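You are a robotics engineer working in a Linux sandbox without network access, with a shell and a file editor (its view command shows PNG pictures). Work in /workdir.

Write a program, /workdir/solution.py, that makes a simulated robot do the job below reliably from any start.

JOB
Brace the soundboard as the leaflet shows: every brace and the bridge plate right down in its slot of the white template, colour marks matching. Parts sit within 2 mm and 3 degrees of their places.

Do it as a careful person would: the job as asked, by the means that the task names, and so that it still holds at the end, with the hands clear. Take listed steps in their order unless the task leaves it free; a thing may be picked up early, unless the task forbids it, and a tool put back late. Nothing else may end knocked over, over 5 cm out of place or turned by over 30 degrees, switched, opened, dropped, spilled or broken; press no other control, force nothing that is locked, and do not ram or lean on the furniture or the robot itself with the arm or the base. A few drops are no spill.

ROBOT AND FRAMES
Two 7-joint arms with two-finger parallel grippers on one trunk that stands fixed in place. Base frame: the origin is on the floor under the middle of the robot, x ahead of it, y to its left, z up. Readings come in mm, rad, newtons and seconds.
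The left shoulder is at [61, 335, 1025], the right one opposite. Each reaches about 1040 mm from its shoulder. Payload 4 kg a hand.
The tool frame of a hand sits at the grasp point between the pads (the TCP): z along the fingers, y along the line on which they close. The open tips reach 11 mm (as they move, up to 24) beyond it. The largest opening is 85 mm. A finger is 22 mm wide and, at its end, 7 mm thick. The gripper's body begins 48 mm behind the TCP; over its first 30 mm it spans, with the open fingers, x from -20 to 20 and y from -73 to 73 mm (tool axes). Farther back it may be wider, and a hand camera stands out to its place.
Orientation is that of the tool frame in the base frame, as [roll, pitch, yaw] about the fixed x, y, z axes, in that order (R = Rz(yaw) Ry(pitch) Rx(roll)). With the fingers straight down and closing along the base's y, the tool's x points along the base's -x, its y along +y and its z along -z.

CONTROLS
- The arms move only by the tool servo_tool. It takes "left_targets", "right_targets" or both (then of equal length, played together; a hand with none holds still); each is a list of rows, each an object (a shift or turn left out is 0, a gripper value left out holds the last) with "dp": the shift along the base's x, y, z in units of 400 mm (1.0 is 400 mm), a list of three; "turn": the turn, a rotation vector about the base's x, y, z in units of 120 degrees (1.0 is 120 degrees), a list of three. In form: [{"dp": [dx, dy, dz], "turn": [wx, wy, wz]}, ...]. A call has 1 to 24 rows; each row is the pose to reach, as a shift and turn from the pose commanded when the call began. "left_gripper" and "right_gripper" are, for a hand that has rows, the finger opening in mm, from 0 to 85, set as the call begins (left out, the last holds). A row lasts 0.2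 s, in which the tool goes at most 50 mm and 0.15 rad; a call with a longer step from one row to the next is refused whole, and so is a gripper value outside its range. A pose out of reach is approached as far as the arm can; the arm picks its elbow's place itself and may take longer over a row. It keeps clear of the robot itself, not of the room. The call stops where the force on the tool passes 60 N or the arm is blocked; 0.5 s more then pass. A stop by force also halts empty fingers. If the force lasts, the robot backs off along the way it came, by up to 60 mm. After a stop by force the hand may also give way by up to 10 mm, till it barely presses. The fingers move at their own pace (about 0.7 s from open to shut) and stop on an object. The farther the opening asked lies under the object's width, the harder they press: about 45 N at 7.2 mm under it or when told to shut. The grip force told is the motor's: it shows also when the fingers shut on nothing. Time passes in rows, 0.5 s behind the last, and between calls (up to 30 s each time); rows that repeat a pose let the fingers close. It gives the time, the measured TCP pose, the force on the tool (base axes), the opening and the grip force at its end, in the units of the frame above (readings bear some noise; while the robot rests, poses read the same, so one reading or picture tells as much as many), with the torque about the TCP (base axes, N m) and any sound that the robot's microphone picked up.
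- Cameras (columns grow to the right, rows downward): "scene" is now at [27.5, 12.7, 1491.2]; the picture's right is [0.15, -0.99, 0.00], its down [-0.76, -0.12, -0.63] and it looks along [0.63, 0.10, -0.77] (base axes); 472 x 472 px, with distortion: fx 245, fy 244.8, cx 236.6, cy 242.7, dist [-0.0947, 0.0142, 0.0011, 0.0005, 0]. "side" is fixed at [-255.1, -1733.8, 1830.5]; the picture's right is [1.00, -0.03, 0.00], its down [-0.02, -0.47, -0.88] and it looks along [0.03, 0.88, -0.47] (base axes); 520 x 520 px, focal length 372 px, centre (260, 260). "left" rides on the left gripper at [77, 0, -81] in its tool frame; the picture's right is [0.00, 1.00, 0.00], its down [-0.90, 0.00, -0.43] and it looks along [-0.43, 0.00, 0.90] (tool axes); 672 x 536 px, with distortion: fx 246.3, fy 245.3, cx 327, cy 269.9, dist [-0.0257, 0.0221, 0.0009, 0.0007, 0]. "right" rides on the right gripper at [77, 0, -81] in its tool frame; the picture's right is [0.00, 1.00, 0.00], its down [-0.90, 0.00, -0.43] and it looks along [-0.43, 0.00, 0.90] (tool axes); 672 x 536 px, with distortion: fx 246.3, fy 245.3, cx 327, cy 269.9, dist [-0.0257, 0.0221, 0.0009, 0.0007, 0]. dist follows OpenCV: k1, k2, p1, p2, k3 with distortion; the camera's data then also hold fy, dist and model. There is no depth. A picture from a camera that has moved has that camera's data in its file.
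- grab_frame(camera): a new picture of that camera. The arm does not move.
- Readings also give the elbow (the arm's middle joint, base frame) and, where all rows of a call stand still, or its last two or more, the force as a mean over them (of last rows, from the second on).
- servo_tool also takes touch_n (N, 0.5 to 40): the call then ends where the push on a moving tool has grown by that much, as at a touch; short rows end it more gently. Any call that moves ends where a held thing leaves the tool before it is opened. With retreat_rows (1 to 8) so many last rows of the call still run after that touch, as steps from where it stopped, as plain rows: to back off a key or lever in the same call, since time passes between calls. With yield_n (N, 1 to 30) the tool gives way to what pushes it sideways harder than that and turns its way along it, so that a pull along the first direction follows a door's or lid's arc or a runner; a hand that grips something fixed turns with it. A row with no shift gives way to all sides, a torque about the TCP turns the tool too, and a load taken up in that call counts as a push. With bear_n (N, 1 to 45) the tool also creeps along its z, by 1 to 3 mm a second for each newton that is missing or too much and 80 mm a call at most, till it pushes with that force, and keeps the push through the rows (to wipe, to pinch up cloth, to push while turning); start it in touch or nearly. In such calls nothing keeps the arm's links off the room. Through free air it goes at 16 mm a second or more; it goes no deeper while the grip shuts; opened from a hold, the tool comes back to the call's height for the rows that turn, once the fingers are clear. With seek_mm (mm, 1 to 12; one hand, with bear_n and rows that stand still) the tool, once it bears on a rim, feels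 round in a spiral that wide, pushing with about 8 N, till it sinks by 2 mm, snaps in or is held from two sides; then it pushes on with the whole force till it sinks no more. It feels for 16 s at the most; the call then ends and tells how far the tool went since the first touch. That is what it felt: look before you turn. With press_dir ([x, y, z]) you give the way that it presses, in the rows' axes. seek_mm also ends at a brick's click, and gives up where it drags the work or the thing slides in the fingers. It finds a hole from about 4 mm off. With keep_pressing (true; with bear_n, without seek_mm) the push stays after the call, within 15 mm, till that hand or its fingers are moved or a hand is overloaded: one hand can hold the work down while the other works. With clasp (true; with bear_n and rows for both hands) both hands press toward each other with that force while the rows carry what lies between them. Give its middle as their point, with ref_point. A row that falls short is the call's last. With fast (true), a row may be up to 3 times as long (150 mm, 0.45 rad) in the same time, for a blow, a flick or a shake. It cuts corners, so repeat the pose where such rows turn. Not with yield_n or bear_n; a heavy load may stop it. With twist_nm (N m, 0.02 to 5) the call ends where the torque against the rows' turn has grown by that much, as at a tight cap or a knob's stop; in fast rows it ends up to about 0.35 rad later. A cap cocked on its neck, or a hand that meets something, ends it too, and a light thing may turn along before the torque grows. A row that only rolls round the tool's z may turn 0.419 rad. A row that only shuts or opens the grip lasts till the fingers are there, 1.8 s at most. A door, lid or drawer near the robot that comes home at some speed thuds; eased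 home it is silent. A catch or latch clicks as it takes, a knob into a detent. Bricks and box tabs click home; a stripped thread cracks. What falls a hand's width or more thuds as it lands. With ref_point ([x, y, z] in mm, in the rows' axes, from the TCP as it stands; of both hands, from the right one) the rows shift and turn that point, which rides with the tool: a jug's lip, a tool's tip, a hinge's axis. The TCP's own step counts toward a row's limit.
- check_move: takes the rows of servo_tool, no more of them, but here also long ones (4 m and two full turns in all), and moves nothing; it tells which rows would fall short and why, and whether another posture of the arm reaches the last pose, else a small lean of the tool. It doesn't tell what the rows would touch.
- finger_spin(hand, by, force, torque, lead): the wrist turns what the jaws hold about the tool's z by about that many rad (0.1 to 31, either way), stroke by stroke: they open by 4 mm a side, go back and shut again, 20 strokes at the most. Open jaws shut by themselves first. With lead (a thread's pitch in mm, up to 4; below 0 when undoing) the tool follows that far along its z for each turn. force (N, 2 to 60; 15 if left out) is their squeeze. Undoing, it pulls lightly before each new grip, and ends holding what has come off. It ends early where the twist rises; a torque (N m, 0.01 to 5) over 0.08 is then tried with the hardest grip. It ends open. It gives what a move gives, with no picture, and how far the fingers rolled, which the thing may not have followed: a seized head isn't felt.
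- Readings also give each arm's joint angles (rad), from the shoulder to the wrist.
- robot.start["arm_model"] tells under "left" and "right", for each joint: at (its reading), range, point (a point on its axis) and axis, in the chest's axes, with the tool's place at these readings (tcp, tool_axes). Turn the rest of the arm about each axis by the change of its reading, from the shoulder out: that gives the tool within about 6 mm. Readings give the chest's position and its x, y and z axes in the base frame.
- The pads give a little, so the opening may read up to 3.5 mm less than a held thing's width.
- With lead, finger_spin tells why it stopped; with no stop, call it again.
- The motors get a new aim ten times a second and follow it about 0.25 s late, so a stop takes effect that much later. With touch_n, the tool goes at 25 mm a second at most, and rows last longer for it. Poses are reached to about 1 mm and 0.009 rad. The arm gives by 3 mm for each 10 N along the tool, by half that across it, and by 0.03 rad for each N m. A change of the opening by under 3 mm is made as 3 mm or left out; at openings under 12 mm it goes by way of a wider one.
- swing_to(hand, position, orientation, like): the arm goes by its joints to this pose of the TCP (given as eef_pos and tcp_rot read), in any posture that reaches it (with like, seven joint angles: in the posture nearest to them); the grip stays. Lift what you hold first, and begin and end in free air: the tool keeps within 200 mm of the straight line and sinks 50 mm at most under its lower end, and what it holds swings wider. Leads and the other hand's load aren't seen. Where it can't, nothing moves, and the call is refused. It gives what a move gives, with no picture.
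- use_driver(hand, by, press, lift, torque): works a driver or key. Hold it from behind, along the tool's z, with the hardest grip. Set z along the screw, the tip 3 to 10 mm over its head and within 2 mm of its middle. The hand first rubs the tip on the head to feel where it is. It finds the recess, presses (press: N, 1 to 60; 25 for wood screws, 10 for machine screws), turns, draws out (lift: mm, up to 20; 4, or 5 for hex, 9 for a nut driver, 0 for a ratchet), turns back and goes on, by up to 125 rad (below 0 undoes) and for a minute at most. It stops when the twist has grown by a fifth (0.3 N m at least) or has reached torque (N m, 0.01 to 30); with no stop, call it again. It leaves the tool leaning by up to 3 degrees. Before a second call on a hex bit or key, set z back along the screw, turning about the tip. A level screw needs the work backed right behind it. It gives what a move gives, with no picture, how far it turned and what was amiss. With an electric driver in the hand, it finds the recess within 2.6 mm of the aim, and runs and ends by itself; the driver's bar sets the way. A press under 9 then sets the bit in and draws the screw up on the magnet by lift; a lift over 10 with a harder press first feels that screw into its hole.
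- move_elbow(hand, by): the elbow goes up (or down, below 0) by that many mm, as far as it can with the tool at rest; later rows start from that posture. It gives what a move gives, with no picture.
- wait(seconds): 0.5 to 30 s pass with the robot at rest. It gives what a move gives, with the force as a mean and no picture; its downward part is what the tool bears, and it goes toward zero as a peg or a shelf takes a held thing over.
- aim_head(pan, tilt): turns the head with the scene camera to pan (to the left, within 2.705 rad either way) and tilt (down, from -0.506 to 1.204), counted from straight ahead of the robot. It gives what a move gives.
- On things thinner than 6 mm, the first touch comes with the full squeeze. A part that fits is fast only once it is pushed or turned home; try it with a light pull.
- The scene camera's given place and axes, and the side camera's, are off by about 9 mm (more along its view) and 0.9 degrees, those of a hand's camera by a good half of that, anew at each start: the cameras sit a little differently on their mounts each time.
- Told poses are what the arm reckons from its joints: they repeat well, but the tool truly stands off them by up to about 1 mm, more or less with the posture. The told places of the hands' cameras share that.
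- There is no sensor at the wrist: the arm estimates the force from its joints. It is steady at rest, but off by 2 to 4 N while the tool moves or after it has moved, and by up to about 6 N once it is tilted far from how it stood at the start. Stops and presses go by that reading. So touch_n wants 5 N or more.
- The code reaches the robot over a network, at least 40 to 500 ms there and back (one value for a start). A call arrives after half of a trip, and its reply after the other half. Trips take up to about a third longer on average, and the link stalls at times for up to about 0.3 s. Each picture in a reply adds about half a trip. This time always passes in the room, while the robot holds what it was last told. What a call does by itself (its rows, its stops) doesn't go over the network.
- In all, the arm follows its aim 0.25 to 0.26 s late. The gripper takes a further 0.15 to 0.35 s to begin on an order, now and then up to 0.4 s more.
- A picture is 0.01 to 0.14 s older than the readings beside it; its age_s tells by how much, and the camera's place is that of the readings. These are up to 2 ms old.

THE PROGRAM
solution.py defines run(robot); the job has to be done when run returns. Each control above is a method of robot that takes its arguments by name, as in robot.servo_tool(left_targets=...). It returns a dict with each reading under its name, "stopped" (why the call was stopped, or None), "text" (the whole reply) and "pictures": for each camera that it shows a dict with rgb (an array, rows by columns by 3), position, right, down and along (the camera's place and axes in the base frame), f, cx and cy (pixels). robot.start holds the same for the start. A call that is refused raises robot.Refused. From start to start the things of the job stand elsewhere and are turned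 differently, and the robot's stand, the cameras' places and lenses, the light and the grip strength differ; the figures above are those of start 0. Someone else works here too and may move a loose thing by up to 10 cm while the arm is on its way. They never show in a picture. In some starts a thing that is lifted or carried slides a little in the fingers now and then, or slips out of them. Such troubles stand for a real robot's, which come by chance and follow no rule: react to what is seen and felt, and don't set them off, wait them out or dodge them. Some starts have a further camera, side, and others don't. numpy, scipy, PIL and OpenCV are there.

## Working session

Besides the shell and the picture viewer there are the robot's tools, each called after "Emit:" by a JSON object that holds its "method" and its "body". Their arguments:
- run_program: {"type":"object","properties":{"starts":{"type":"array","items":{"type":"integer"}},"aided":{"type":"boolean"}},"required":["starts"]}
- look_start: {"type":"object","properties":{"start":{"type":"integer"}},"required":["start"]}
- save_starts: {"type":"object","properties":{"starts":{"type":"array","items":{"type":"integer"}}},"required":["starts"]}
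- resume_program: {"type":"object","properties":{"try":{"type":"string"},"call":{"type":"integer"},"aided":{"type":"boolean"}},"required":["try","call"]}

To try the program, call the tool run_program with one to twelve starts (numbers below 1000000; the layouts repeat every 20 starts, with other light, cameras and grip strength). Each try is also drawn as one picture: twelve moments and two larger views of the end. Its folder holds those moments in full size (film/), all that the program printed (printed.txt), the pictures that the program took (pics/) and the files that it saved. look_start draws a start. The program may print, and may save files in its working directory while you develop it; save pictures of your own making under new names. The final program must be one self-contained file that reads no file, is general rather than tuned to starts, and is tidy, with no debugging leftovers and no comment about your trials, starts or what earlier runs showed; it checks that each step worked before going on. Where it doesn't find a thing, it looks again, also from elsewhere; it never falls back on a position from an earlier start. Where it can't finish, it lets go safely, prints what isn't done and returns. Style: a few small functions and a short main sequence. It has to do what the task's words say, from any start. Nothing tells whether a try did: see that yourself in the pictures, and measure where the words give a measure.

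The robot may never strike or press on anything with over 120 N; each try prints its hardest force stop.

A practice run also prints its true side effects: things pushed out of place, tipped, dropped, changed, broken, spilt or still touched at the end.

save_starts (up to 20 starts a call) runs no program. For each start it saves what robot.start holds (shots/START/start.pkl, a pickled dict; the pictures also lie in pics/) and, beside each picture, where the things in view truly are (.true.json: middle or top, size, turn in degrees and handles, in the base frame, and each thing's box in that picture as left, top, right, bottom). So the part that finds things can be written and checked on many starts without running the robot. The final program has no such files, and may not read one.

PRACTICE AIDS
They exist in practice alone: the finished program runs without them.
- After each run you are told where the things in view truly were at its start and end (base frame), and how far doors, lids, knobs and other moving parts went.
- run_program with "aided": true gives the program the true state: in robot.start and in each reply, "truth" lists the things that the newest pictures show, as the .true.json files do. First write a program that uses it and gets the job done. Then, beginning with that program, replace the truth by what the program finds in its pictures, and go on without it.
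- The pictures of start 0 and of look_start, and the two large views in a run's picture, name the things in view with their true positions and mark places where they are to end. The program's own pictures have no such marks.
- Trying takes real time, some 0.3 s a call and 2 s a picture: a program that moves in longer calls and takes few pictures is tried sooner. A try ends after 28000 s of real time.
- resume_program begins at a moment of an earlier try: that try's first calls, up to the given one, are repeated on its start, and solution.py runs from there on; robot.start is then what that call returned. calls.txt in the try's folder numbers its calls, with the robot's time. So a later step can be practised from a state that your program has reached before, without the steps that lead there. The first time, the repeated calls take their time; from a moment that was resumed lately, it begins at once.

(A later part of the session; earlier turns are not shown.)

```bash
cd /workdir; cat src/00* src/10* src/20*
```

```text
"""Brace a guitar soundboard: every brace and the bridge plate goes into its slot of the white template.

Lengths are in mm and angles in rad. A pose is a 4x4 matrix. The board's frame lies in the template's top, where
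the two cross slots meet, with x toward the neck. A part's frame lies in the middle of its foot, with x along it.
"""
from collections import namedtuple
from contextlib import suppress
from itertools import product

import cv2
import numpy as np
from scipy import ndimage
from scipy.optimize import least_squares
from scipy.spatial.transform import Rotation

# The template's rim and windows: halves of symmetric outlines, outlines with a mirror twin, and single ones.
HALVED = """
    191.4,0 191.1,19 189.8,39 187.1,59.1 184.3,71.1 181.3,80.1 177.4,88.2 172.7,95 166.3,101.5 158.5,106.8
    150.3,110.8 141.3,113.6 132.3,115.1 122.2,115.5 106.9,113.7 68.4,104.3 56.3,103 44.3,103.6 32.1,106.3
    16.6,112.2 -23.4,134.2 -38.2,140.4 -51.1,144.5 -65.1,147.7 -79.7,149.5 -92.7,150 -106.3,149.3 -116.6,147.6
    -126.7,145.1 -137.8,140.9 -147.6,135.8 -156.9,129.6 -167.4,120.5 -175,112.1 -181.3,103.6 -187.8,92.3
    -194.1,77.8 -198,65.3 -201.6,50.4 -204,35.9 -206,17.7 -206.6,0;
    20.1,0 20.7,3.2 22.9,6.4 61.8,48.2 64.5,49.9 67.7,50.7 71.5,50 119.8,29.6 122.5,28 124.5,25.6 125.6,22.2
    125.8,0;
    154.6,0 154.6,69.6 155.6,73.2 157.9,75.9 160.7,77.3 164.1,77.7 167.9,76.3 170.7,73.4 173.2,66.4 176.1,51.1
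    178.1,34.2 179.1,16.5 179.3,0"""
PAIRED = """
    -100.6,131.4 -98.3,135.7 -93.8,138.1 -84.5,138 -74.1,137 -59.8,134.5 -52.4,132.1 -49.1,128.3 -48.4,124.3
    -49.4,121 -50.9,118.8 -68.1,102.8 -71.3,101.1 -75.2,101 -77.8,102.1 -80,103.7 -98.5,123.6 -100.3,126.7;
    -3.2,109.3 -0.6,105.9 0.1,103 -0.1,100.5 -1.9,96.9 -34.8,66.3 -39,64.7 -43.2,65.5 -46.3,67.6 -53,75.1
    -54.2,77.8 -54.4,81 -53.5,83.9 -51.7,86.4 -21.5,114.4 -17.3,115.7 -13.6,115.2;
    92.7,97.8 100.2,100.1 115.9,103 120.6,102.3 123.4,99.9 125,97.5 125.7,94.1 125.7,67.3 125.2,62.6 122.7,58.8
    118.7,56.9 114.2,57.3 94,65.8 90.8,68.1 89.1,71.4 88.8,74.6 89.6,77.4 92.8,82 89.1,86.7 88.4,90.8 89.7,94.7;
    53.3,89.6 56.2,86.2 57,82.7 56.5,79.8 54.7,76.9 18.8,38.2 5.7,24.3 2.9,22.8 -0.8,22.2 -5.1,23.7 -19.2,38.7
    -20.8,42.8 -20.5,46.3 -18.6,49.7 18,83.7 18.6,84.7 19.4,89.8 22,93.2 25.1,94.7 28.3,95 40,92.3 50.2,91"""
SINGLE = """
    -188.6,24 -185.8,24.6 -182.4,24 -179.7,22.4 -177.5,19.2 -125.7,-99.6 -121.5,-104.5 -120.9,-108.7
    -122.2,-112.8 -131.7,-123 -135.5,-125.7 -140.4,-126.2 -146.1,-122.8 -155.3,-115.7 -163.6,-107.4 -170.5,-98.4
    -177.4,-86.8 -182.9,-73.5 -187.3,-59.3 -190.8,-42.6 -193.3,-24.2 -194.3,-10.1 -194.4,6.1 -193.8,17.4
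    -192.1,21.3;
    -110.1,94.3 -105.5,93.8 -102.4,91.6 -79,66.4 -76.8,63 -76.4,57.3 -76.4,-0.2 -77.8,-4.1 -80.6,-6.8 -82.7,-7.7
    -85.9,-8 -88.7,-7.3 -91.5,-5.2 -93.6,-1.5 -116.9,82.9 -117.2,87.6 -114.8,91.9;
    -138.9,125.8 -135.8,125.6 -132.9,124.2 -126.9,117.9 -125.4,114.1 -126.2,109.3 -129,106.1 -132.4,104.6
    -145.4,100.9 -146,99.7 -107.8,-38.5 -107.5,-42.1 -109,-45.7 -111.6,-48.2 -114.8,-49.4 -118.1,-49.2
    -120.7,-48.1 -122.8,-46 -124.4,-43.2 -162.4,43.7 -164.2,44.9 -177.9,39 -181.7,38.4 -184.8,39.1 -187,40.7
    -188.5,42.6 -189.6,45.9 -189.4,49.6 -184.7,67.6 -178.8,82.8 -172.8,94.3 -166.3,103.5 -160.3,110.1
    -149.7,119.9 -142.3,124.8"""

SLOT_DEPTH = 4.0
BOARD_HEIGHT = 27.0
TABLE_HEIGHT = 740.0
TABLE_ROOM = (190.0, 440.0)
TRAY_HEIGHT = 17.0
MARK = (-96.6, -67.3)
FINGER_TIP = 24.0
TIP_RETREAT = 2.5
CAMERA = (77.0, 0.0, -81.0)
WRIST = 309.5
REACH = 715.0
PARK_JOINTS = [-0.14, 0.31, 0.61, 1.66, -0.19, 1.24, 2.37]
MAP_SCALE = 0.6
LEAST_ROLL = 0.07
UP = np.array([0.0, 0.0, 1.0])
DOWN = np.diag([-1.0, 1.0, -1.0, 1.0])

# Weights of red, green and blue under which a thing is brighter than what lies around it.
WHITE, WOOD, DARK, GREEN = (0, 0, 1), (1, 0, -0.8), (3, -6.5, 3), (0, 1, 0)


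class Trouble(Exception):
    """A step did not work; it is worth another try."""


class Stuck(Exception):
    """The job cannot be carried on."""


# ---------------------------------------------------------------- geometry

def rigid(rotation, position):
    pose = np.eye(4)
    pose[:3, :3], pose[:3, 3] = rotation.as_matrix(), position
    return pose


def at(x=0.0, y=0.0, z=0.0, yaw=0.0, pitch=0.0, roll=0.0):
    return rigid(Rotation.from_euler("ZYX", [yaw, pitch, roll]), (x, y, z))


def nudge(six):
    return rigid(Rotation.from_rotvec(six[3:6]), six[:3])


def moved(pose, points):
    return np.asarray(points, float) @ pose[:3, :3].T + pose[:3, 3]


def raised(pose, height):
    return at(z=height) @ pose


def inverse(pose):
    return np.linalg.inv(pose)


def heading(pose):
    return np.arctan2(-pose[0, 1], pose[1, 1])


def turn_between(start, goal):
    return Rotation.from_matrix(goal[:3, :3] @ start[:3, :3].T).as_rotvec()


def close(one, other, distance, angle):
    return np.linalg.norm((one - other)[:3, 3]) < distance and np.linalg.norm(turn_between(one, other)) < angle


def wrapped(angle):
    return (angle + np.pi) % (2 * np.pi) - np.pi


def unit(vectors):
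    return vectors / np.maximum(np.linalg.norm(vectors, axis=-1, keepdims=True), 1e-9)


def edge_samples(start, end, outward, tint, spacing):
    """Rows of point, tangent, outward direction and colour weights along one edge."""
    start, end = np.asarray(start, float), np.asarray(end, float)
    length = np.linalg.norm(end - start)
    count = max(1, int(np.ceil(length / spacing)))
    points = start + (end - start) * ((np.arange(count) + 0.5) / count)[:, None]
    return np.stack([points] + [np.tile(row, (count, 1)) for row in (unit(end - start), outward, tint)], axis=1)


# ---------------------------------------------------------------- the template and the parts

def read_outlines(text):
    return [np.array([pair.split(",") for pair in outline.split()], float) for outline in text.split(";")]


def mirrored(outline):
    return outline[::-1] * (1, -1)


class Template:
    """The white template's outlines, each with the white on its left."""

    def __init__(self):
        self.outlines = [np.vstack([half, mirrored(half)[1:-1]]) for half in read_outlines(HALVED)]
        self.outlines += read_outlines(PAIRED) + [mirrored(one) for one in read_outlines(PAIRED)]
        self.outlines += read_outlines(SINGLE)
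        self.rim = self.outlines[0]
        corners = [np.c_[outline, np.zeros(len(outline))] for outline in self.outlines]
        self.samples = np.vstack([edge_samples(a, b, unit(np.cross(b - a, UP)), WHITE, 3.0)
                                  for ring in corners for a, b in zip(ring, np.roll(ring, -1, axis=0))])
        relief = cv2.fillPoly(np.zeros((500, 500)), [np.int32(self.rim * 1.05 + 250)], BOARD_HEIGHT)
        cv2.fillPoly(relief, [np.int32(window + 250) for window in self.outlines[1:]], BOARD_HEIGHT - SLOT_DEPTH)
        self.relief = cv2.dilate(relief, np.ones((3, 3)))

    def edges(self, eye):
        return self.samples

    def drawing(self, yaw, scale, half):
        """How bright the board is from above: table 0, wood 0.5, template 1."""
        image = np.zeros((2 * half + 1, 2 * half + 1), np.float32)
        slots = [moved(slot, part.footprint)[:, :2] for part, slot in JOB]
        for index, outline in enumerate(self.outlines + slots):
            corners = outline @ at(yaw=yaw)[:2, :2].T * scale + half
            cv2.fillPoly(image, [np.int32(corners * 16)], 0.5 if index else 1.0, shift=4)
        return cv2.GaussianBlur(image, (0, 0), 1.0)


class Part:
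    """A convex prism: `ring` is one end face, counterclockwise about `sweep`, which leads to the other.

    It counts as seen where the share `clear` of its edges shows. The fingertips hold it `bite` above its foot.
    `mark` is the colour channel of its mark, which shows from above at y = `stripe`.
    """

    def __init__(self, name, ring, sweep, tint, clear, bite, mark=None):
        self.name, self.tint, self.clear, self.bite, self.mark = name, tint, clear, bite, mark
        self.kind, self.frame, self.stripe = self, np.eye(4), 0.0
        self.ring, self.sweep = ring, sweep = np.array(ring, float), np.array(sweep, float)
        self.corners = np.vstack([ring, ring + sweep])
        self.length, self.width, self.height = np.ptp(self.corners, axis=0)
        self.footprint = self.corners[self.corners[:, 2] < 0.1]
        self.footprint = self.footprint[np.argsort(np.arctan2(self.footprint[:, 1], self.footprint[:, 0]))]
        self.roof = np.array(sorted((x, z) for x, _, z in self.corners if x > 0 and z > 0.1))
        after, axis = np.roll(ring, -1, axis=0), unit(sweep)
        sides = unit(np.cross(after - ring, axis))
        self.creases = []
        for index, (a, b, side) in enumerate(zip(ring, after, sides)):
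            self.creases += [(a, b, side, -axis), (a + sweep, b + sweep, side, axis),
                             (a, a + sweep, side, sides[index - 1])]

    def lying(self, side):
        """This part on its side, as a shape of its own; its `frame` is the pose of the standing `kind` in it."""
        frame = at(y=side * self.height / 2, z=self.width / 2, roll=side * np.pi / 2)
        ring, sweep = moved(frame, self.ring), frame[:3, :3] @ self.sweep
        shape = Part(self.name, ring, sweep, self.tint, self.clear, 1.2, self.mark)
        shape.kind, shape.frame, shape.stripe = self, frame, side * (2.7 - self.height / 2)
        return shape

    def edges(self, eye):
        """The outline as seen from `eye`, and the ends of the colour mark."""
        rows = [edge_samples(a, b, one + other, self.tint, min(3.0, np.linalg.norm(b - a) / 6))
                for a, b, one, other in self.creases if ((eye - a) @ one > 0) != ((eye - a) @ other > 0)]
        if self.mark is not None:
            rows += [edge_samples(*[(x, self.stripe + y, self.height) for y in (-2.2, 2.2)], (toward, 0, 0), GREEN, 1.0)
                     for x, toward in zip(MARK, (1, -1))]
        return np.vstack(rows)


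def brace(name, length, width, height, flat, toe, mark=None):
    """A brace with a flat top of that length, tapering to `toe` mm high at its ends."""
    profile = [(-length, 0), (-length, toe), (-flat, height), (flat, height), (length, toe), (length, 0)]
    return Part(name, [(x / 2, -width / 2, z) for x, z in profile], (0, width, 0), WOOD, 0.55, 3.0, mark)


def slot(x, y, degrees):
    return at(x, y, -SLOT_DEPTH, np.radians(degrees))


PLATE = Part("bridge plate", [(-58, 14, 0), (-29.5, -14, 0), (29.5, -14, 0), (58, 14, 0)], (0, 0, 3), DARK, 0.45, -3.5)
RED = brace("red cross brace", 290, 8, 15, 200, 5, mark=0)
BLUE = brace("blue cross brace", 290, 8, 15, 200, 5, mark=2)
THICK = brace("thick upper brace", 180.5, 12, 16, 93, 5.3)
LONG_BAR = brace("long tone bar", 168.4, 7, 13, 90, 4.8)
SHORT_BAR = brace("short tone bar", 132, 7, 13, 66, 4.8)
SHORT = brace("short brace", 47.8, 6.4, 11, 20, 5.6)
TRAY = brace("plate's tray", 110, 56, 11, 109, 11)

# The leaflet's order. Colour marks lie on a part's -x side; so does the board's middle for the short braces.
JOB = [(PLATE, slot(-53.9, 0, 90)), (RED, slot(-20.4, -21.85, 47)), (BLUE, slot(-20.4, 21.85, -47)),
       (THICK, slot(140.15, 0, 90)), (LONG_BAR, slot(-110.3, 14.9, -74.5)), (SHORT_BAR, slot(-144.2, -27.5, -66.4)),
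       (SHORT, slot(-46.75, 106.85, 43)), (SHORT, slot(-12.75, 70.95, 43)), (SHORT, slot(102.6, 49.55, -22.8)),
       (SHORT, slot(-46.75, -106.85, -43)), (SHORT, slot(-12.75, -70.95, -43)), (SHORT, slot(102.6, -49.55, 22.8))]
TEMPLATE = Template()
Thing = namedtuple("Thing", "part pose")


def overlap(one, other):
    """Whether two things lie along each other in the same place."""
    short, long = sorted((one, other), key=lambda thing: thing.part.length)
    x, y, _ = moved(inverse(long.pose) @ short.pose, np.outer((-0.3, 0, 0.3), (short.part.length, 0, 0))).T
    return np.sum((np.abs(x) < long.part.length / 2) & (np.abs(y) < 0.8 * long.part.width)) > 1


class Bench:
    """What is known of the workplace: the board's pose, the filled slots, the loose parts and the plate's tray."""

    def __init__(self, board):
        self.board, self.table = board, board[2, 3] - BOARD_HEIGHT
        self.filled, self.loose, self.trays = [], [], []

    def empty(self, part):
        return [index for index, (kind, _) in enumerate(JOB) if kind is part and index not in self.filled]

    def seats(self, part):
        """The empty slots' numbers, each with the ways round that the part may go in."""
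        turns = (0, np.pi) if part.mark is None and part is not PLATE else (0,)
        return [(index, JOB[index][1] @ at(yaw=turn)) for index in self.empty(part) for turn in turns]

    def known(self, part):
        return [thing for thing in self.loose if thing.part.kind is part]

    def learn(self, things):
        self.loose = [one for one in self.loose if not any(overlap(one, new) for new in things)] + things

    def forget(self, thing):
        self.loose = [one for one in self.loose if one is not thing]

    def placed(self):
        return [Thing(JOB[index][0], self.board @ JOB[index][1]) for index in self.filled]

    def things(self):
        return self.placed() + self.trays + self.loose

    def ground(self, points, but=None):
        """The height of the table, the board or any thing `but` that one at each point."""
        x, y, _ = np.int32(moved(inverse(self.board), points).T + 250).clip(0, 499)
        heights = self.table + TEMPLATE.relief[y, x]
        for part, pose in (thing for thing in self.things() if thing is not but):
            x, y, _ = moved(inverse(pose), points).T
            roof = pose[2, 3] + pose[2, 0] * x + np.interp(np.abs(x), *part.roof.T)
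            heights = np.maximum(heights, roof * (np.abs(x) < part.length / 2 + 1) * (np.abs(y) < part.width / 2 + 1))
        return heights

    def settled(self, part, pose):
        """The pose in which the part comes to rest there."""
        along, slopes = np.linspace(-0.5, 0.5, 61) * part.length, np.linspace(-0.6, 0.6, 121)
        heights = self.ground(moved(pose, np.outer(along, (1, 0, 0))))
        levels = (heights - np.outer(slopes, along)).max(axis=1)
        return at(*pose[:2, 3], levels.min(), heading(pose), -np.arctan(slopes[levels.argmin()]))

    def freedom(self, part, pose):
        """How far off a resting part may be, along and about its axes: on the table or the tray it lies flat."""
        if self.on_table(pose) or self.on_tray(part, pose):
            return 5, 5, 0.5, 0.002, 0.002, 0.05
        return 5, 5, 3, 0.1 if part is PLATE else 0.02, 5 / part.length, 0.05

    def clearness(self, part, pose):
        """The share of a resting part's edges that has to show: less where it lies among other things."""
        return part.clear * (1 if self.on_table(pose) or self.on_tray(part, pose) else 0.7)

    def on_table(self, pose):
        return pose[2, 3] < self.table + 2.5

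    def on_tray(self, part, pose):
        return part is PLATE and abs(pose[2, 3] - self.table - TRAY_HEIGHT) < 1.8 and pose[2, 2] > 0.999


# ---------------------------------------------------------------- seeing

class View:
    """One picture of a hand camera, with the camera's and the hand's pose."""

    def __init__(self, picture, gains, mount, tool, gap):
        self.rgb = np.float32(picture["rgb"] * gains)
        axes = np.column_stack([picture["right"], picture["down"], picture["along"]])
        self.told = rigid(Rotation.from_matrix(axes), tool[:3, 3]) @ at(0, -34.3, -106.4)
        self.camera = self.told @ mount
        self.focal = np.array([picture["f"], picture.get("fy", picture["f"])])
        self.centre = np.array([picture["cx"], picture["cy"]])
        self.lens = picture.get("dist", np.zeros(5))
        self.tool, self.gap = tool, gap

    def pixels(self, points):
        local = (points - self.camera[:3, 3]) @ self.camera[:3, :3]
        depth = np.maximum(local[..., 2], 0.3 * np.linalg.norm(local, axis=-1))
        x, y = local[..., 0] / depth, local[..., 1] / depth
        k1, k2, p1, p2, k3 = self.lens
        r2 = x * x + y * y
        radial = 1 + r2 * (k1 + r2 * (k2 + r2 * k3))
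        bent = [x * radial + 2 * p1 * x * y + p2 * (r2 + 2 * x * x),
                y * radial + 2 * p2 * x * y + p1 * (r2 + 2 * y * y)]
        return np.stack(bent, axis=-1) * self.focal + self.centre

    def shows(self, pixels):
        """Whether these pixels lie inside the picture and off the gripper."""
        offset = pixels - self.pixels(moved(self.tool, (11, 0, FINGER_TIP)))
        aside, below = np.abs(offset[..., 0]), offset[..., 1]
        gripper = (below > -5) & (aside < 1.15 * self.gap + 45 + 1.2 * below)
        between = (aside < 0.8 * self.gap) & (below < max(182 - self.gap, 150))
        inside = ((pixels > 5) & (pixels < np.array(self.rgb.shape[1::-1]) - 6)).all(axis=-1)
        return inside & (between | ~gripper)

    def colours(self, pixels):
        if not pixels.size:
            return np.zeros(pixels.shape[:2] + (3,))
        return cv2.remap(self.rgb, pixels.astype(np.float32), None, cv2.INTER_CUBIC, borderMode=cv2.BORDER_REPLICATE)

    def from_above(self, middle, half, scale):
        """The level plane through `middle` as an image (x to the right, y down), its points and what of it is seen."""
        steps = np.arange(-int(half * scale), int(half * scale) + 1) / scale
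        points = np.stack(np.meshgrid(steps, steps, [0.0]), axis=-1)[:, :, 0] + middle
        pixels = self.pixels(points)
        return self.colours(pixels), points, self.shows(pixels)

    def find_edges(self, thing, pose, reach):
        """Match the thing's edge points in sight with the picture's edges, up to `reach` pixels away."""
        samples = thing.edges(moved(inverse(pose), self.camera[:3, 3]))
        samples = samples[self.shows(self.pixels(moved(pose, samples[:, 0])))]
        points, tangents, outward, tints = samples.transpose(1, 0, 2)
        pixels = self.pixels(moved(pose, points))
        along = unit(self.pixels(moved(pose, points + 0.1 * tangents)) - pixels)
        normals = along[:, ::-1] * (1, -1)
        normals *= np.sign(((self.pixels(moved(pose, points + 0.1 * outward)) - pixels) * normals).sum(1))[:, None]
        steps = np.arange(-int(4 * reach) - 8, int(4 * reach) + 9) / 4
        line = pixels[:, None] + normals[:, None] * steps[:, None]
        profile = sum(self.colours(line + side * along[:, None]) for side in (-1, 0, 1)) / 3
        slope = -4 * ndimage.gaussian_filter1d(np.einsum("nsc,nc->ns", profile, tints), 3, axis=1, order=1)
        peaks = (slope >= np.roll(slope, 1, 1)) & (slope > np.roll(slope, -1, 1)) & (np.abs(steps) <= reach)
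        best = (peaks * slope * np.exp(-0.7 * (steps / reach) ** 2)).argmax(axis=1).clip(1, len(steps) - 2)
        rows = np.arange(len(best))
        before, top, after = (slope[rows, best + k] for k in (-1, 0, 1))
        offsets = steps[best] + 0.125 * (before - after) / np.minimum(before - 2 * top + after, -1e-6)
        trust = np.clip((top - 2) / 10, 0, 1) * peaks[rows, best]
        return Edges(self, points, pixels + normals * np.where(trust > 0, offsets, 0)[:, None], normals, trust,
                     np.abs(tangents[:, 0]) < 0.8, (tints != GREEN).any(axis=1))


Edges = namedtuple("Edges", "view points pixels normals trust across outline")
Fit = namedtuple("Fit", "pose share exactness")


def fit(thing, pose, views, spread, reaches=(6, 4, 3, 2, 2)):
    """The pose at which the thing's edges best meet the pictures', the share of them that do, and how exactly.

    `spread` tells how far the given pose may be off: along and about the thing's own axes. The seventh unknown
    is the number of pixels by which blur makes the outline look larger. The share is the lesser of those for the
    edges along and across the thing.
    """
    def misses(seven):
        trial = pose @ nudge(seven)
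        return np.concatenate([((one.view.pixels(moved(trial, one.points)) - one.pixels) * one.normals).sum(1)
                               + seven[6] * one.outline for one in found])

    seven, spread = np.zeros(7), np.r_[spread, 0.5]
    tiny = np.diag([1e-3] * 3 + [1e-5] * 3 + [1e-3])
    for reach in reaches:
        found = [view.find_edges(thing, pose @ nudge(seven), reach) for view in views]
        trust = np.concatenate([one.trust for one in found])
        for _ in range(4):
            miss = misses(seven)
            slopes = np.column_stack([(misses(seven + step) - miss) / step.sum() for step in tiny])
            weights = trust / (1 + (miss / (0.25 * reach)) ** 2) / (0.35 * reach) ** 2
            stiffness = slopes.T @ (slopes * weights[:, None]) + np.diag(spread ** -2)
            seven = seven - np.linalg.solve(stiffness, slopes.T @ (weights * miss) + seven / spread ** 2)
    seven[6] = np.clip(seven[6], -0.5, 0.5)
    met, across = (np.abs(misses(seven)) < 1.2) & (trust > 0.15), np.concatenate([one.across for one in found])
    share = min(met[group].sum() / max(group.sum(), 5) for group in (across, ~across))
    return Fit(pose @ nudge(seven), share, trust @ np.exp(-1.4 * misses(seven) ** 2) / max(len(trust), 1))


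def search_board(view, height):
    """Where the board looks to be in this picture, or None."""
    scale, half, best = 0.3, 68, (0.55, None)
    image, points, seen = view.from_above(np.r_[view.tool[:2, 3], height], 600, scale)
    image = cv2.GaussianBlur(image.min(axis=2), (0, 0), 1.0)
    image[~seen] = image[seen].mean()
    for yaw in np.radians(np.arange(0, 360, 3)):
        match = cv2.matchTemplate(image, TEMPLATE.drawing(yaw, scale, half), cv2.TM_CCOEFF_NORMED)
        _, score, _, (column, row) = cv2.minMaxLoc(match)
        if score > best[0]:
            best = score, at(*points[row + half, column + half], yaw)
    return best[1]


def see_board(view, guess, clear=0.55):
    """The board's pose as this picture shows it, or None. The share `clear` of its edges has to show."""
    pose, share, _ = fit(TEMPLATE, guess, [view], (8, 8, 8, 0.02, 0.02, 0.04), (8, 5, 3, 2, 2))
    if share < clear and (guess := search_board(view, guess[2, 3])) is not None:
        pose, share, _ = fit(TEMPLATE, guess, [view], (15, 15, 30, 0.02, 0.02, 0.06), (8, 8, 6, 5, 3, 2, 2))
    return pose if share >= clear else None


def white_balance(view, board):
    """The gains for red, green and blue under which the template shows in a neutral white."""
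    points, _, outward, _ = TEMPLATE.samples.transpose(1, 0, 2)
    pixels = view.pixels(moved(board, points - 3 * outward))
    return 210 / np.median(view.colours(pixels[None, view.shows(pixels)])[0], axis=0)


def solve_mount(views, boards, touching):
    """The camera's true place on the hand, and the board's pose. In the last view the fingers may touch the board."""
    def misses(twelve):
        mount, board, rows = nudge(twelve[:6]), boards[0] @ nudge(twelve[6:]), []
        for view, seen in zip(views, boards):
            patch = moved(inverse(seen), view.camera[:3, 3]) * (1, 1, 0) + [(70, 70, 0), (70, -70, 0), (-90, 0, 0)]
            seen = view.told @ mount @ inverse(view.camera) @ seen
            rows += [moved(seen, patch) - moved(board, patch)]
        felt = moved(inverse(seen) @ view.tool, (0, 0, FINGER_TIP))[2]
        return np.r_[np.ravel(rows), 10 * felt * touching, 150 * board[2, :2], 0.03 * twelve[:3], 10 * twelve[3:6]]

    twelve = least_squares(misses, np.zeros(12), x_scale=[1, 1, 1, 0.005, 0.005, 0.005] * 2).x
    if misses(twelve).std() > 0.8:
        raise Trouble("the views of the board disagree")
    return nudge(twelve[:6]), boards[0] @ nudge(twelve[6:])
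```

```bash
cd /workdir; cat src/30* src/40* src/50*
```

```text
# ---------------------------------------------------------------- finding loose parts

def disc(diameter):
    return cv2.getStructuringElement(cv2.MORPH_ELLIPSE, (int(diameter * MAP_SCALE) | 1,) * 2)


def likeness(view, middle, bench):
    """Maps of the level plane through `middle`: how much it looks like a brace and like the plate, where it shows."""
    def behind(corners, convex=False):
        eye = view.camera[:3, 3]
        shadow = eye + (corners - eye) * (middle[2] - eye[2]) / (corners[:, 2:] - eye[2])
        shadow = np.int32(np.round((shadow - points[0, 0])[:, :2] * MAP_SCALE))
        return cv2.fillPoly(np.zeros(seen.shape, np.uint8), [cv2.convexHull(shadow) if convex else shadow], 1) > 0

    def outline(corners, level):
        return behind(moved(bench.board, np.c_[corners, np.full(len(corners), level)]))

    image, points, seen = view.from_above(middle, 400, MAP_SCALE)
    red, green, blue = cv2.GaussianBlur(image.clip(1), (0, 0), 0.5).transpose(2, 0, 1)
    warmth = np.log((red + 10) / (blue + 10))
    wood = (cv2.morphologyEx(warmth, cv2.MORPH_TOPHAT, disc(32)) - 0.08) / 0.15 * (red > 1.15 * blue)
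    board = outline(TEMPLATE.rim * 0.99, 0)
    windows = seen & np.any([outline(window, 0) for window in TEMPLATE.outlines[1:]], axis=0)
    wood[board] = (warmth[board] - np.median(warmth[windows]) - 0.08) / 0.1 if windows.any() else 0
    brown = np.uint8((red > 1.22 * green) & (red > 1.2 * blue) & (green < 135))
    brown = cv2.morphologyEx(brown, cv2.MORPH_CLOSE, disc(9))
    wood[cv2.dilate(cv2.erode(brown, disc(18)), disc(24)) > 0] = 0
    wood[(red + green < 1.18 * blue) & (blue > 90)] = 1
    hidden = ~board & (outline(TEMPLATE.rim * 1.06, 0) | outline(TEMPLATE.rim * 1.06, -BOARD_HEIGHT))
    for part, pose in bench.placed():
        hidden |= ndimage.binary_dilation(behind(moved(pose, part.corners), True))
    return np.ma.array([cv2.morphologyEx(wood.clip(0, 1), cv2.MORPH_OPEN, disc(5)), brown], mask=[hidden | ~seen] * 2)


def strips(likely, middle, length, width):
    """Poses of the strips of about this size that stand out in a map; what is hidden counts half inside a strip."""
    def total(image, long, wide):
        return cv2.blur(image, (int(long * MAP_SCALE) | 1, int(wide * MAP_SCALE) | 1)) * long * wide

    half, found, poses = len(likely) // 2, [], []
    maps = np.float32([likely.filled(0.5), likely.filled(0)])
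    for yaw in np.arange(0, np.pi, 9 / length):
        turn = cv2.getRotationMatrix2D((half, half), np.degrees(yaw), 1)
        inside, around = (cv2.warpAffine(image, turn, likely.shape) for image in maps)
        ends = (total(around, length + 22, width) - total(around, length + 6, width)) / (16 * width)
        sides = (total(around, length, width + 30) - total(around, length, width + 14)) / (16 * length)
        score = total(inside, length, width) / (length * width) - 0.7 * ends - 0.7 * sides
        for row, column in np.argwhere((score > 0.57) & (score == cv2.dilate(score, np.ones((9, 9))))):
            shift = np.array([column - half, row - half]) / MAP_SCALE
            found.append((score[row, column], at(*middle, yaw) @ at(*shift)))
    for _, pose in sorted(found, key=lambda one: -one[0]):
        if not any(close(pose, other, 20, 4) for other in poses):
            poses.append(pose)
    return poses


def right_way_round(part, pose, views):
    """Whether the colour mark, or the plate's long side, is where this pose has it."""
    def colour(*spots):
        points = moved(pose, [(x, y + part.stripe, part.height) for x, y in spots])
        view = min(views, key=lambda one: (not one.shows(one.pixels(points)).all(),
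                                           np.linalg.norm(one.camera[:3, 3] - points[0])))
        return view.colours(view.pixels(points)[None])[0].mean(axis=0)

    if part is PLATE:
        inside, outside = colour((-43, 8), (-39, 6), (39, 6), (43, 8)), colour((-43, -8), (-47, -6), (47, -6), (43, -8))
        return (inside - outside) @ DARK > 0
    mark = colour((-88, 0), (-82, 0), (-76, 0))
    return part.mark is None or mark[part.mark] > 1.45 * mark[1]


def guesses(views, middle, bench, kinds, fallen):
    """Shapes and poses that the colours suggest: as laid out, or also as `fallen` parts may lie."""
    for level in (0, 14, 28) if fallen else (0,):
        centre = np.r_[middle[:2], bench.table + level + 8]
        wood, brown = np.ma.array([likeness(view, centre, bench) for view in views]).mean(axis=0)
        if level == 0 and PLATE in kinds:
            for rough in strips(brown, centre, TRAY.length, TRAY.width):
                yield PLATE, raised(rough, TRAY_HEIGHT - 8)
        for part in kinds:
            sides = () if part is PLATE or not fallen else (1,) if part.mark is None else (1, -1)
            shapes = [part] + [part.lying(side) for side in sides]
            likely, length = (brown, 0.8 * part.length) if part is PLATE else (wood, part.length)
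            for rough in strips(likely, centre, length, part.width):
                pose = bench.settled(part, rough)
                if abs(pose[2, 3] - bench.table - level) < 12:
                    yield from product(shapes, [pose])


def spot(views, middle, bench, kinds, fallen):
    """Parts of these kinds, not known so far, that the views agree on; the longest and clearest first."""
    def judge(part, guess):
        pose, share, exactness = fit(part, guess, views, bench.freedom(part, guess), (9, 6, 4, 3, 2, 2)[not fallen:])
        good = min(share, (share + exactness) / 2) > bench.clearness(part, guess) and right_way_round(part, pose, views)
        pose = pose @ at(roll=-pose[2, 1] if abs(pose[2, 1]) < LEAST_ROLL else 0)
        return good * (share + exactness + part.length / 600 + (part.mark is not None)), Thing(part, pose)

    found, things = [], []
    for part, rough in guesses(views, middle, bench, kinds, fallen):
        whole = np.any([view.shows(view.pixels(moved(rough, part.corners))) for view in views], axis=0).all()
        if whole and abs(rough[1, 3] - bench.board[1, 3]) < 560:
            found += [judge(part, rough), judge(part, rough @ at(yaw=np.pi))]
    braces = [thing for thing in bench.placed() if thing.part is not PLATE]
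    for score, thing in sorted(found, key=lambda one: -one[0]):
        if score > 0 and not any(overlap(thing, other) for other in things + braces):
            rivals = [other for other in bench.loose if overlap(thing, other)]
            if all(other.part.kind is not thing.part.kind and judge(*other)[0] < score for other in rivals):
                things.append(thing)
    return things


def presence(views, board, index):
    """How much it looks as if this slot holds its part, from 0 to 1."""
    part, pose = JOB[index][0], board @ JOB[index][1]
    maps = [likeness(view, moved(pose, (0, 0, part.height)), Bench(board))[int(part is PLATE)] for view in views]
    likely = np.ma.array(maps).mean(axis=0).filled(1)
    steps = np.outer(np.linspace(-0.3, 0.3, 15) * part.length, pose[:2, 0])
    columns, rows = np.int32(np.round(steps * MAP_SCALE)).T + len(likely) // 2
    return likely[rows, columns].mean()


# ---------------------------------------------------------------- moving

class Hand:
    """One arm with its gripper and camera. `tool` is the pose as read, `aim` the pose as commanded."""

    def __init__(self, robot, name):
        self.robot, self.name = robot, name
        self.side = 1 if name == "left" else -1
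        self.shoulder = np.array([61.0, 335.0 * self.side, 1025.0])
        self.mount, self.gains = np.eye(4), np.ones(3)
        self.read(robot.start)
        self.aim = self.tool

    def read(self, reply):
        self.tool = rigid(Rotation.from_euler("xyz", reply[self.name + "_tcp_rot"]), reply[self.name + "_eef_pos"])
        self.gap, self.squeeze = reply[self.name + "_finger_gap"], reply[self.name + "_grasp_force"]
        self.joints = list(reply[self.name + "_joint angles"])

    def call(self, control, **arguments):
        try:
            reply = getattr(self.robot, control)(**arguments)
        except self.robot.Refused as refusal:
            raise Trouble(f"{control} was refused: {refusal}") from None
        self.read(reply)
        return reply

    def stretch(self, pose):
        """The distance from shoulder to wrist, and its bearing."""
        line = moved(pose, (0, 0, -WRIST)) - self.shoulder
        return np.linalg.norm(line), np.arctan2(line[1], line[0])

    def twist(self, pose):
        """About what the last joint reads at this pose."""
        return wrapped(np.pi - self.side * (heading(pose) - self.stretch(pose)[1]))

    def reaches(self, pose):
        length = self.stretch(pose)[0]
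        return length < REACH and (length < REACH - 60 or abs(self.twist(pose)) < 2.95)

    def play(self, poses, gap=None, **options):
        """Go through these poses, one a row; tells what stopped the arm, if anything."""
        if gap is not None:
            options[self.name + "_gripper"] = float(gap)
        for first in range(0, len(poses), 20):
            batch = poses[first:first + 20]
            rows = [{"dp": ((pose - self.aim)[:3, 3] / 400).tolist(),
                     "turn": (turn_between(self.aim, pose) / np.radians(120)).tolist()} for pose in batch]
            reply = self.call("servo_tool", **{self.name + "_targets": rows}, **options)
            self.aim = self.tool if reply["stopped"] or "out of reach" in reply["text"] else batch[-1]
            if reply["stopped"] or not close(batch[-1], self.tool, 8, 0.05):
                return reply["stopped"] or "it fell short"
        return None

    def path(self, goal, turn, step):
        """Poses along a line to `goal`, turning by `turn` about the vertical; it bends where it leaves the reach."""
        start, poses = self.aim, []
        shift, tilt = (goal - start)[:3, 3], turn_between(start, at(yaw=-turn) @ goal)
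        swing = 2 * WRIST * (abs(turn) * np.linalg.norm(start[:2, 2]) + np.linalg.norm(tilt))
        count = int(max((np.linalg.norm(shift) + swing) / step, (abs(turn) + np.linalg.norm(tilt)) / 0.14)) + 1
        for part in np.arange(1, count + 1) / count:
            pose = rigid(Rotation.from_rotvec(UP * turn * part) * Rotation.from_rotvec(tilt * part)
                         * Rotation.from_matrix(start[:3, :3]), start[:3, 3] + shift * part)
            length, bearing = self.stretch(pose)
            excess = max(length - max(REACH, self.stretch(start)[0], self.stretch(goal)[0]), 0)
            poses.append(at(-excess * np.cos(bearing), -excess * np.sin(bearing)) @ pose)
        return poses

    def slide(self, goal, step, **options):
        """Move straight to `goal`, turning the short way; tells what stopped the arm, if anything."""
        return self.play(self.path(goal, wrapped(heading(goal) - heading(self.aim)), step), **options)

    def go(self, goal, gap=None, step=45.0):
        """Move through free air, turning whichever way the last joint has room for."""
        turn = wrapped(heading(goal) - heading(self.aim))
        now = self.joints[6] + wrapped(self.twist(self.aim) - self.joints[6])
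        then = now - self.side * (turn - wrapped(self.stretch(goal)[1] - self.stretch(self.aim)[1]))
        if abs(then) > np.pi + 0.1 and not close(self.aim, goal, 60, 0.3):
            turn += self.side * np.sign(then) * 2 * np.pi
        stop = self.play(self.path(goal, turn, step), gap)
        if stop:
            raise Trouble(f"the {self.name} arm stopped: {stop}")

    def travel(self, goal, height, gap=None, front=np.inf):
        """Go up to `height`, across and down; what lies beyond x = `front` is left and entered straight."""
        start, end = (raised(pose, max(height - pose[2, 3], 0)) for pose in (self.aim, goal))
        inner = [at(min(front - pose[0, 3], 0)) @ pose for pose in (start, end)]
        for pose in [start] + inner + [end, goal]:
            if not close(pose, self.aim, 0.1, 0.001):
                self.go(pose, gap if pose is not start else None)

    def feel_down(self, depth, force=6.0):
        """Sink until the hand or its load touches something; tells whether it did."""
        return self.slide(raised(self.aim, -depth), max(depth / 19, 1.5), touch_n=force)

    def set_gap(self, gap):
        self.play([self.aim], gap)

    def grip(self, width):
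        self.set_gap(max(width - 7, 0))

    def holds(self, width):
        return -2.5 < self.gap - width < 1.5

    def rest(self):
        self.call("wait", seconds=0.5)

    def look(self):
        self.rest()
        picture = self.robot.grab_frame(camera=self.name)["pictures"][self.name]
        return View(picture, self.gains, self.mount, self.tool, self.gap)

    def vantage(self, point, height, yaw):
        """A pose that has `point` under the camera; it leans back as far as it takes to be in reach."""
        bearing = np.arctan2(*(point - self.shoulder)[1::-1])
        poses = [at(*point, bearing, -lean) @ at(yaw=yaw + turn - bearing) @ at(x=50, z=height) @ DOWN
                 for lean in np.arange(0, 0.9, 0.1) for turn in (0, 0.35, -0.35)]
        return next(filter(self.reaches, poses), poses[-1])

    def let_go(self):
        """Set down whatever the hand holds, and lift the hand off the work."""
        self.rest()
        if self.squeeze > 1.5 and self.gap > 2:
            self.feel_down(max(self.tool[2, 3] - TABLE_HEIGHT - FINGER_TIP, 1))
            self.set_gap(self.gap + 12)
        self.slide(raised(self.aim, 40), 20)
        self.aim = self.tool

    def awkward(self):
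        """Whether the arm has left its usual posture."""
        return self.joints[1] < 0.1 or abs(self.joints[2]) > 1.3 or self.joints[5] < 0

    def park(self):
        """Wait high up beside the work, with the elbow up."""
        goal = at(400, 560 * self.side, 1010, np.pi / 2 * self.side) @ DOWN
        with suppress(Trouble):
            self.travel(goal, 930)
        if not close(self.tool, goal, 10, 0.1) or self.awkward():
            position, angles = goal[:3, 3].tolist(), Rotation.from_matrix(goal[:3, :3]).as_euler("xyz").tolist()
            self.call("swing_to", hand=self.name, position=position, orientation=angles, like=PARK_JOINTS)
            self.aim = goal


# ---------------------------------------------------------------- getting ready

def find_board(hand):
    """Look over the table in front of the robot until the board shows."""
    for x, y in ((430, 40), (530, 40), (450, -150), (450, 200), (330, 40)):
        hand.travel(hand.vantage(np.array([x, y, TABLE_HEIGHT]), 290, 0.3 * hand.side), 1030, gap=0)
        board = see_board(hand.look(), at(x, y, TABLE_HEIGHT + BOARD_HEIGHT))
        if board is not None:
            return at(*board[:2, 3], TABLE_HEIGHT + BOARD_HEIGHT, heading(board))
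    raise Trouble("the soundboard was not found")


def calibrate(hand, board):
    """Learn how the camera sits on the hand by seeing the board from all round and touching it."""
    views, boards = [], []
    for x, y, yaw in ((-130, -40, 0.6), (-130, 0, 4.8), (0, -90, 3.4), (110, 0, 2.0)):
        hand.travel(hand.vantage(moved(board, (x * hand.side, y, 0)), 165, yaw * hand.side), board[2, 3] + 165, gap=0)
        view = hand.look()
        seen = see_board(view, board, 0.88)
        if seen is not None:
            views, boards = views + [view], boards + [seen]
    if len(views) < 3:
        raise Trouble("the board was not seen from enough sides")
    hand.gains = hand.gains * white_balance(views[0], boards[0])
    hand.mount, board = solve_mount(views, boards, False)
    hand.go(at(*moved(board, (-22, 0, FINGER_TIP + 20)), heading(board) + np.pi * (hand.side > 0)) @ DOWN)
    touched, view = hand.feel_down(42), hand.look()
    hand.go(raised(hand.aim, 60))
    seen = see_board(view, board)
    if not touched or seen is None:
        raise Trouble("the template was not felt")
    hand.mount, board = solve_mount(views + [view], boards + [seen], True)
    return at(*board[:3, 3], heading(board))
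```

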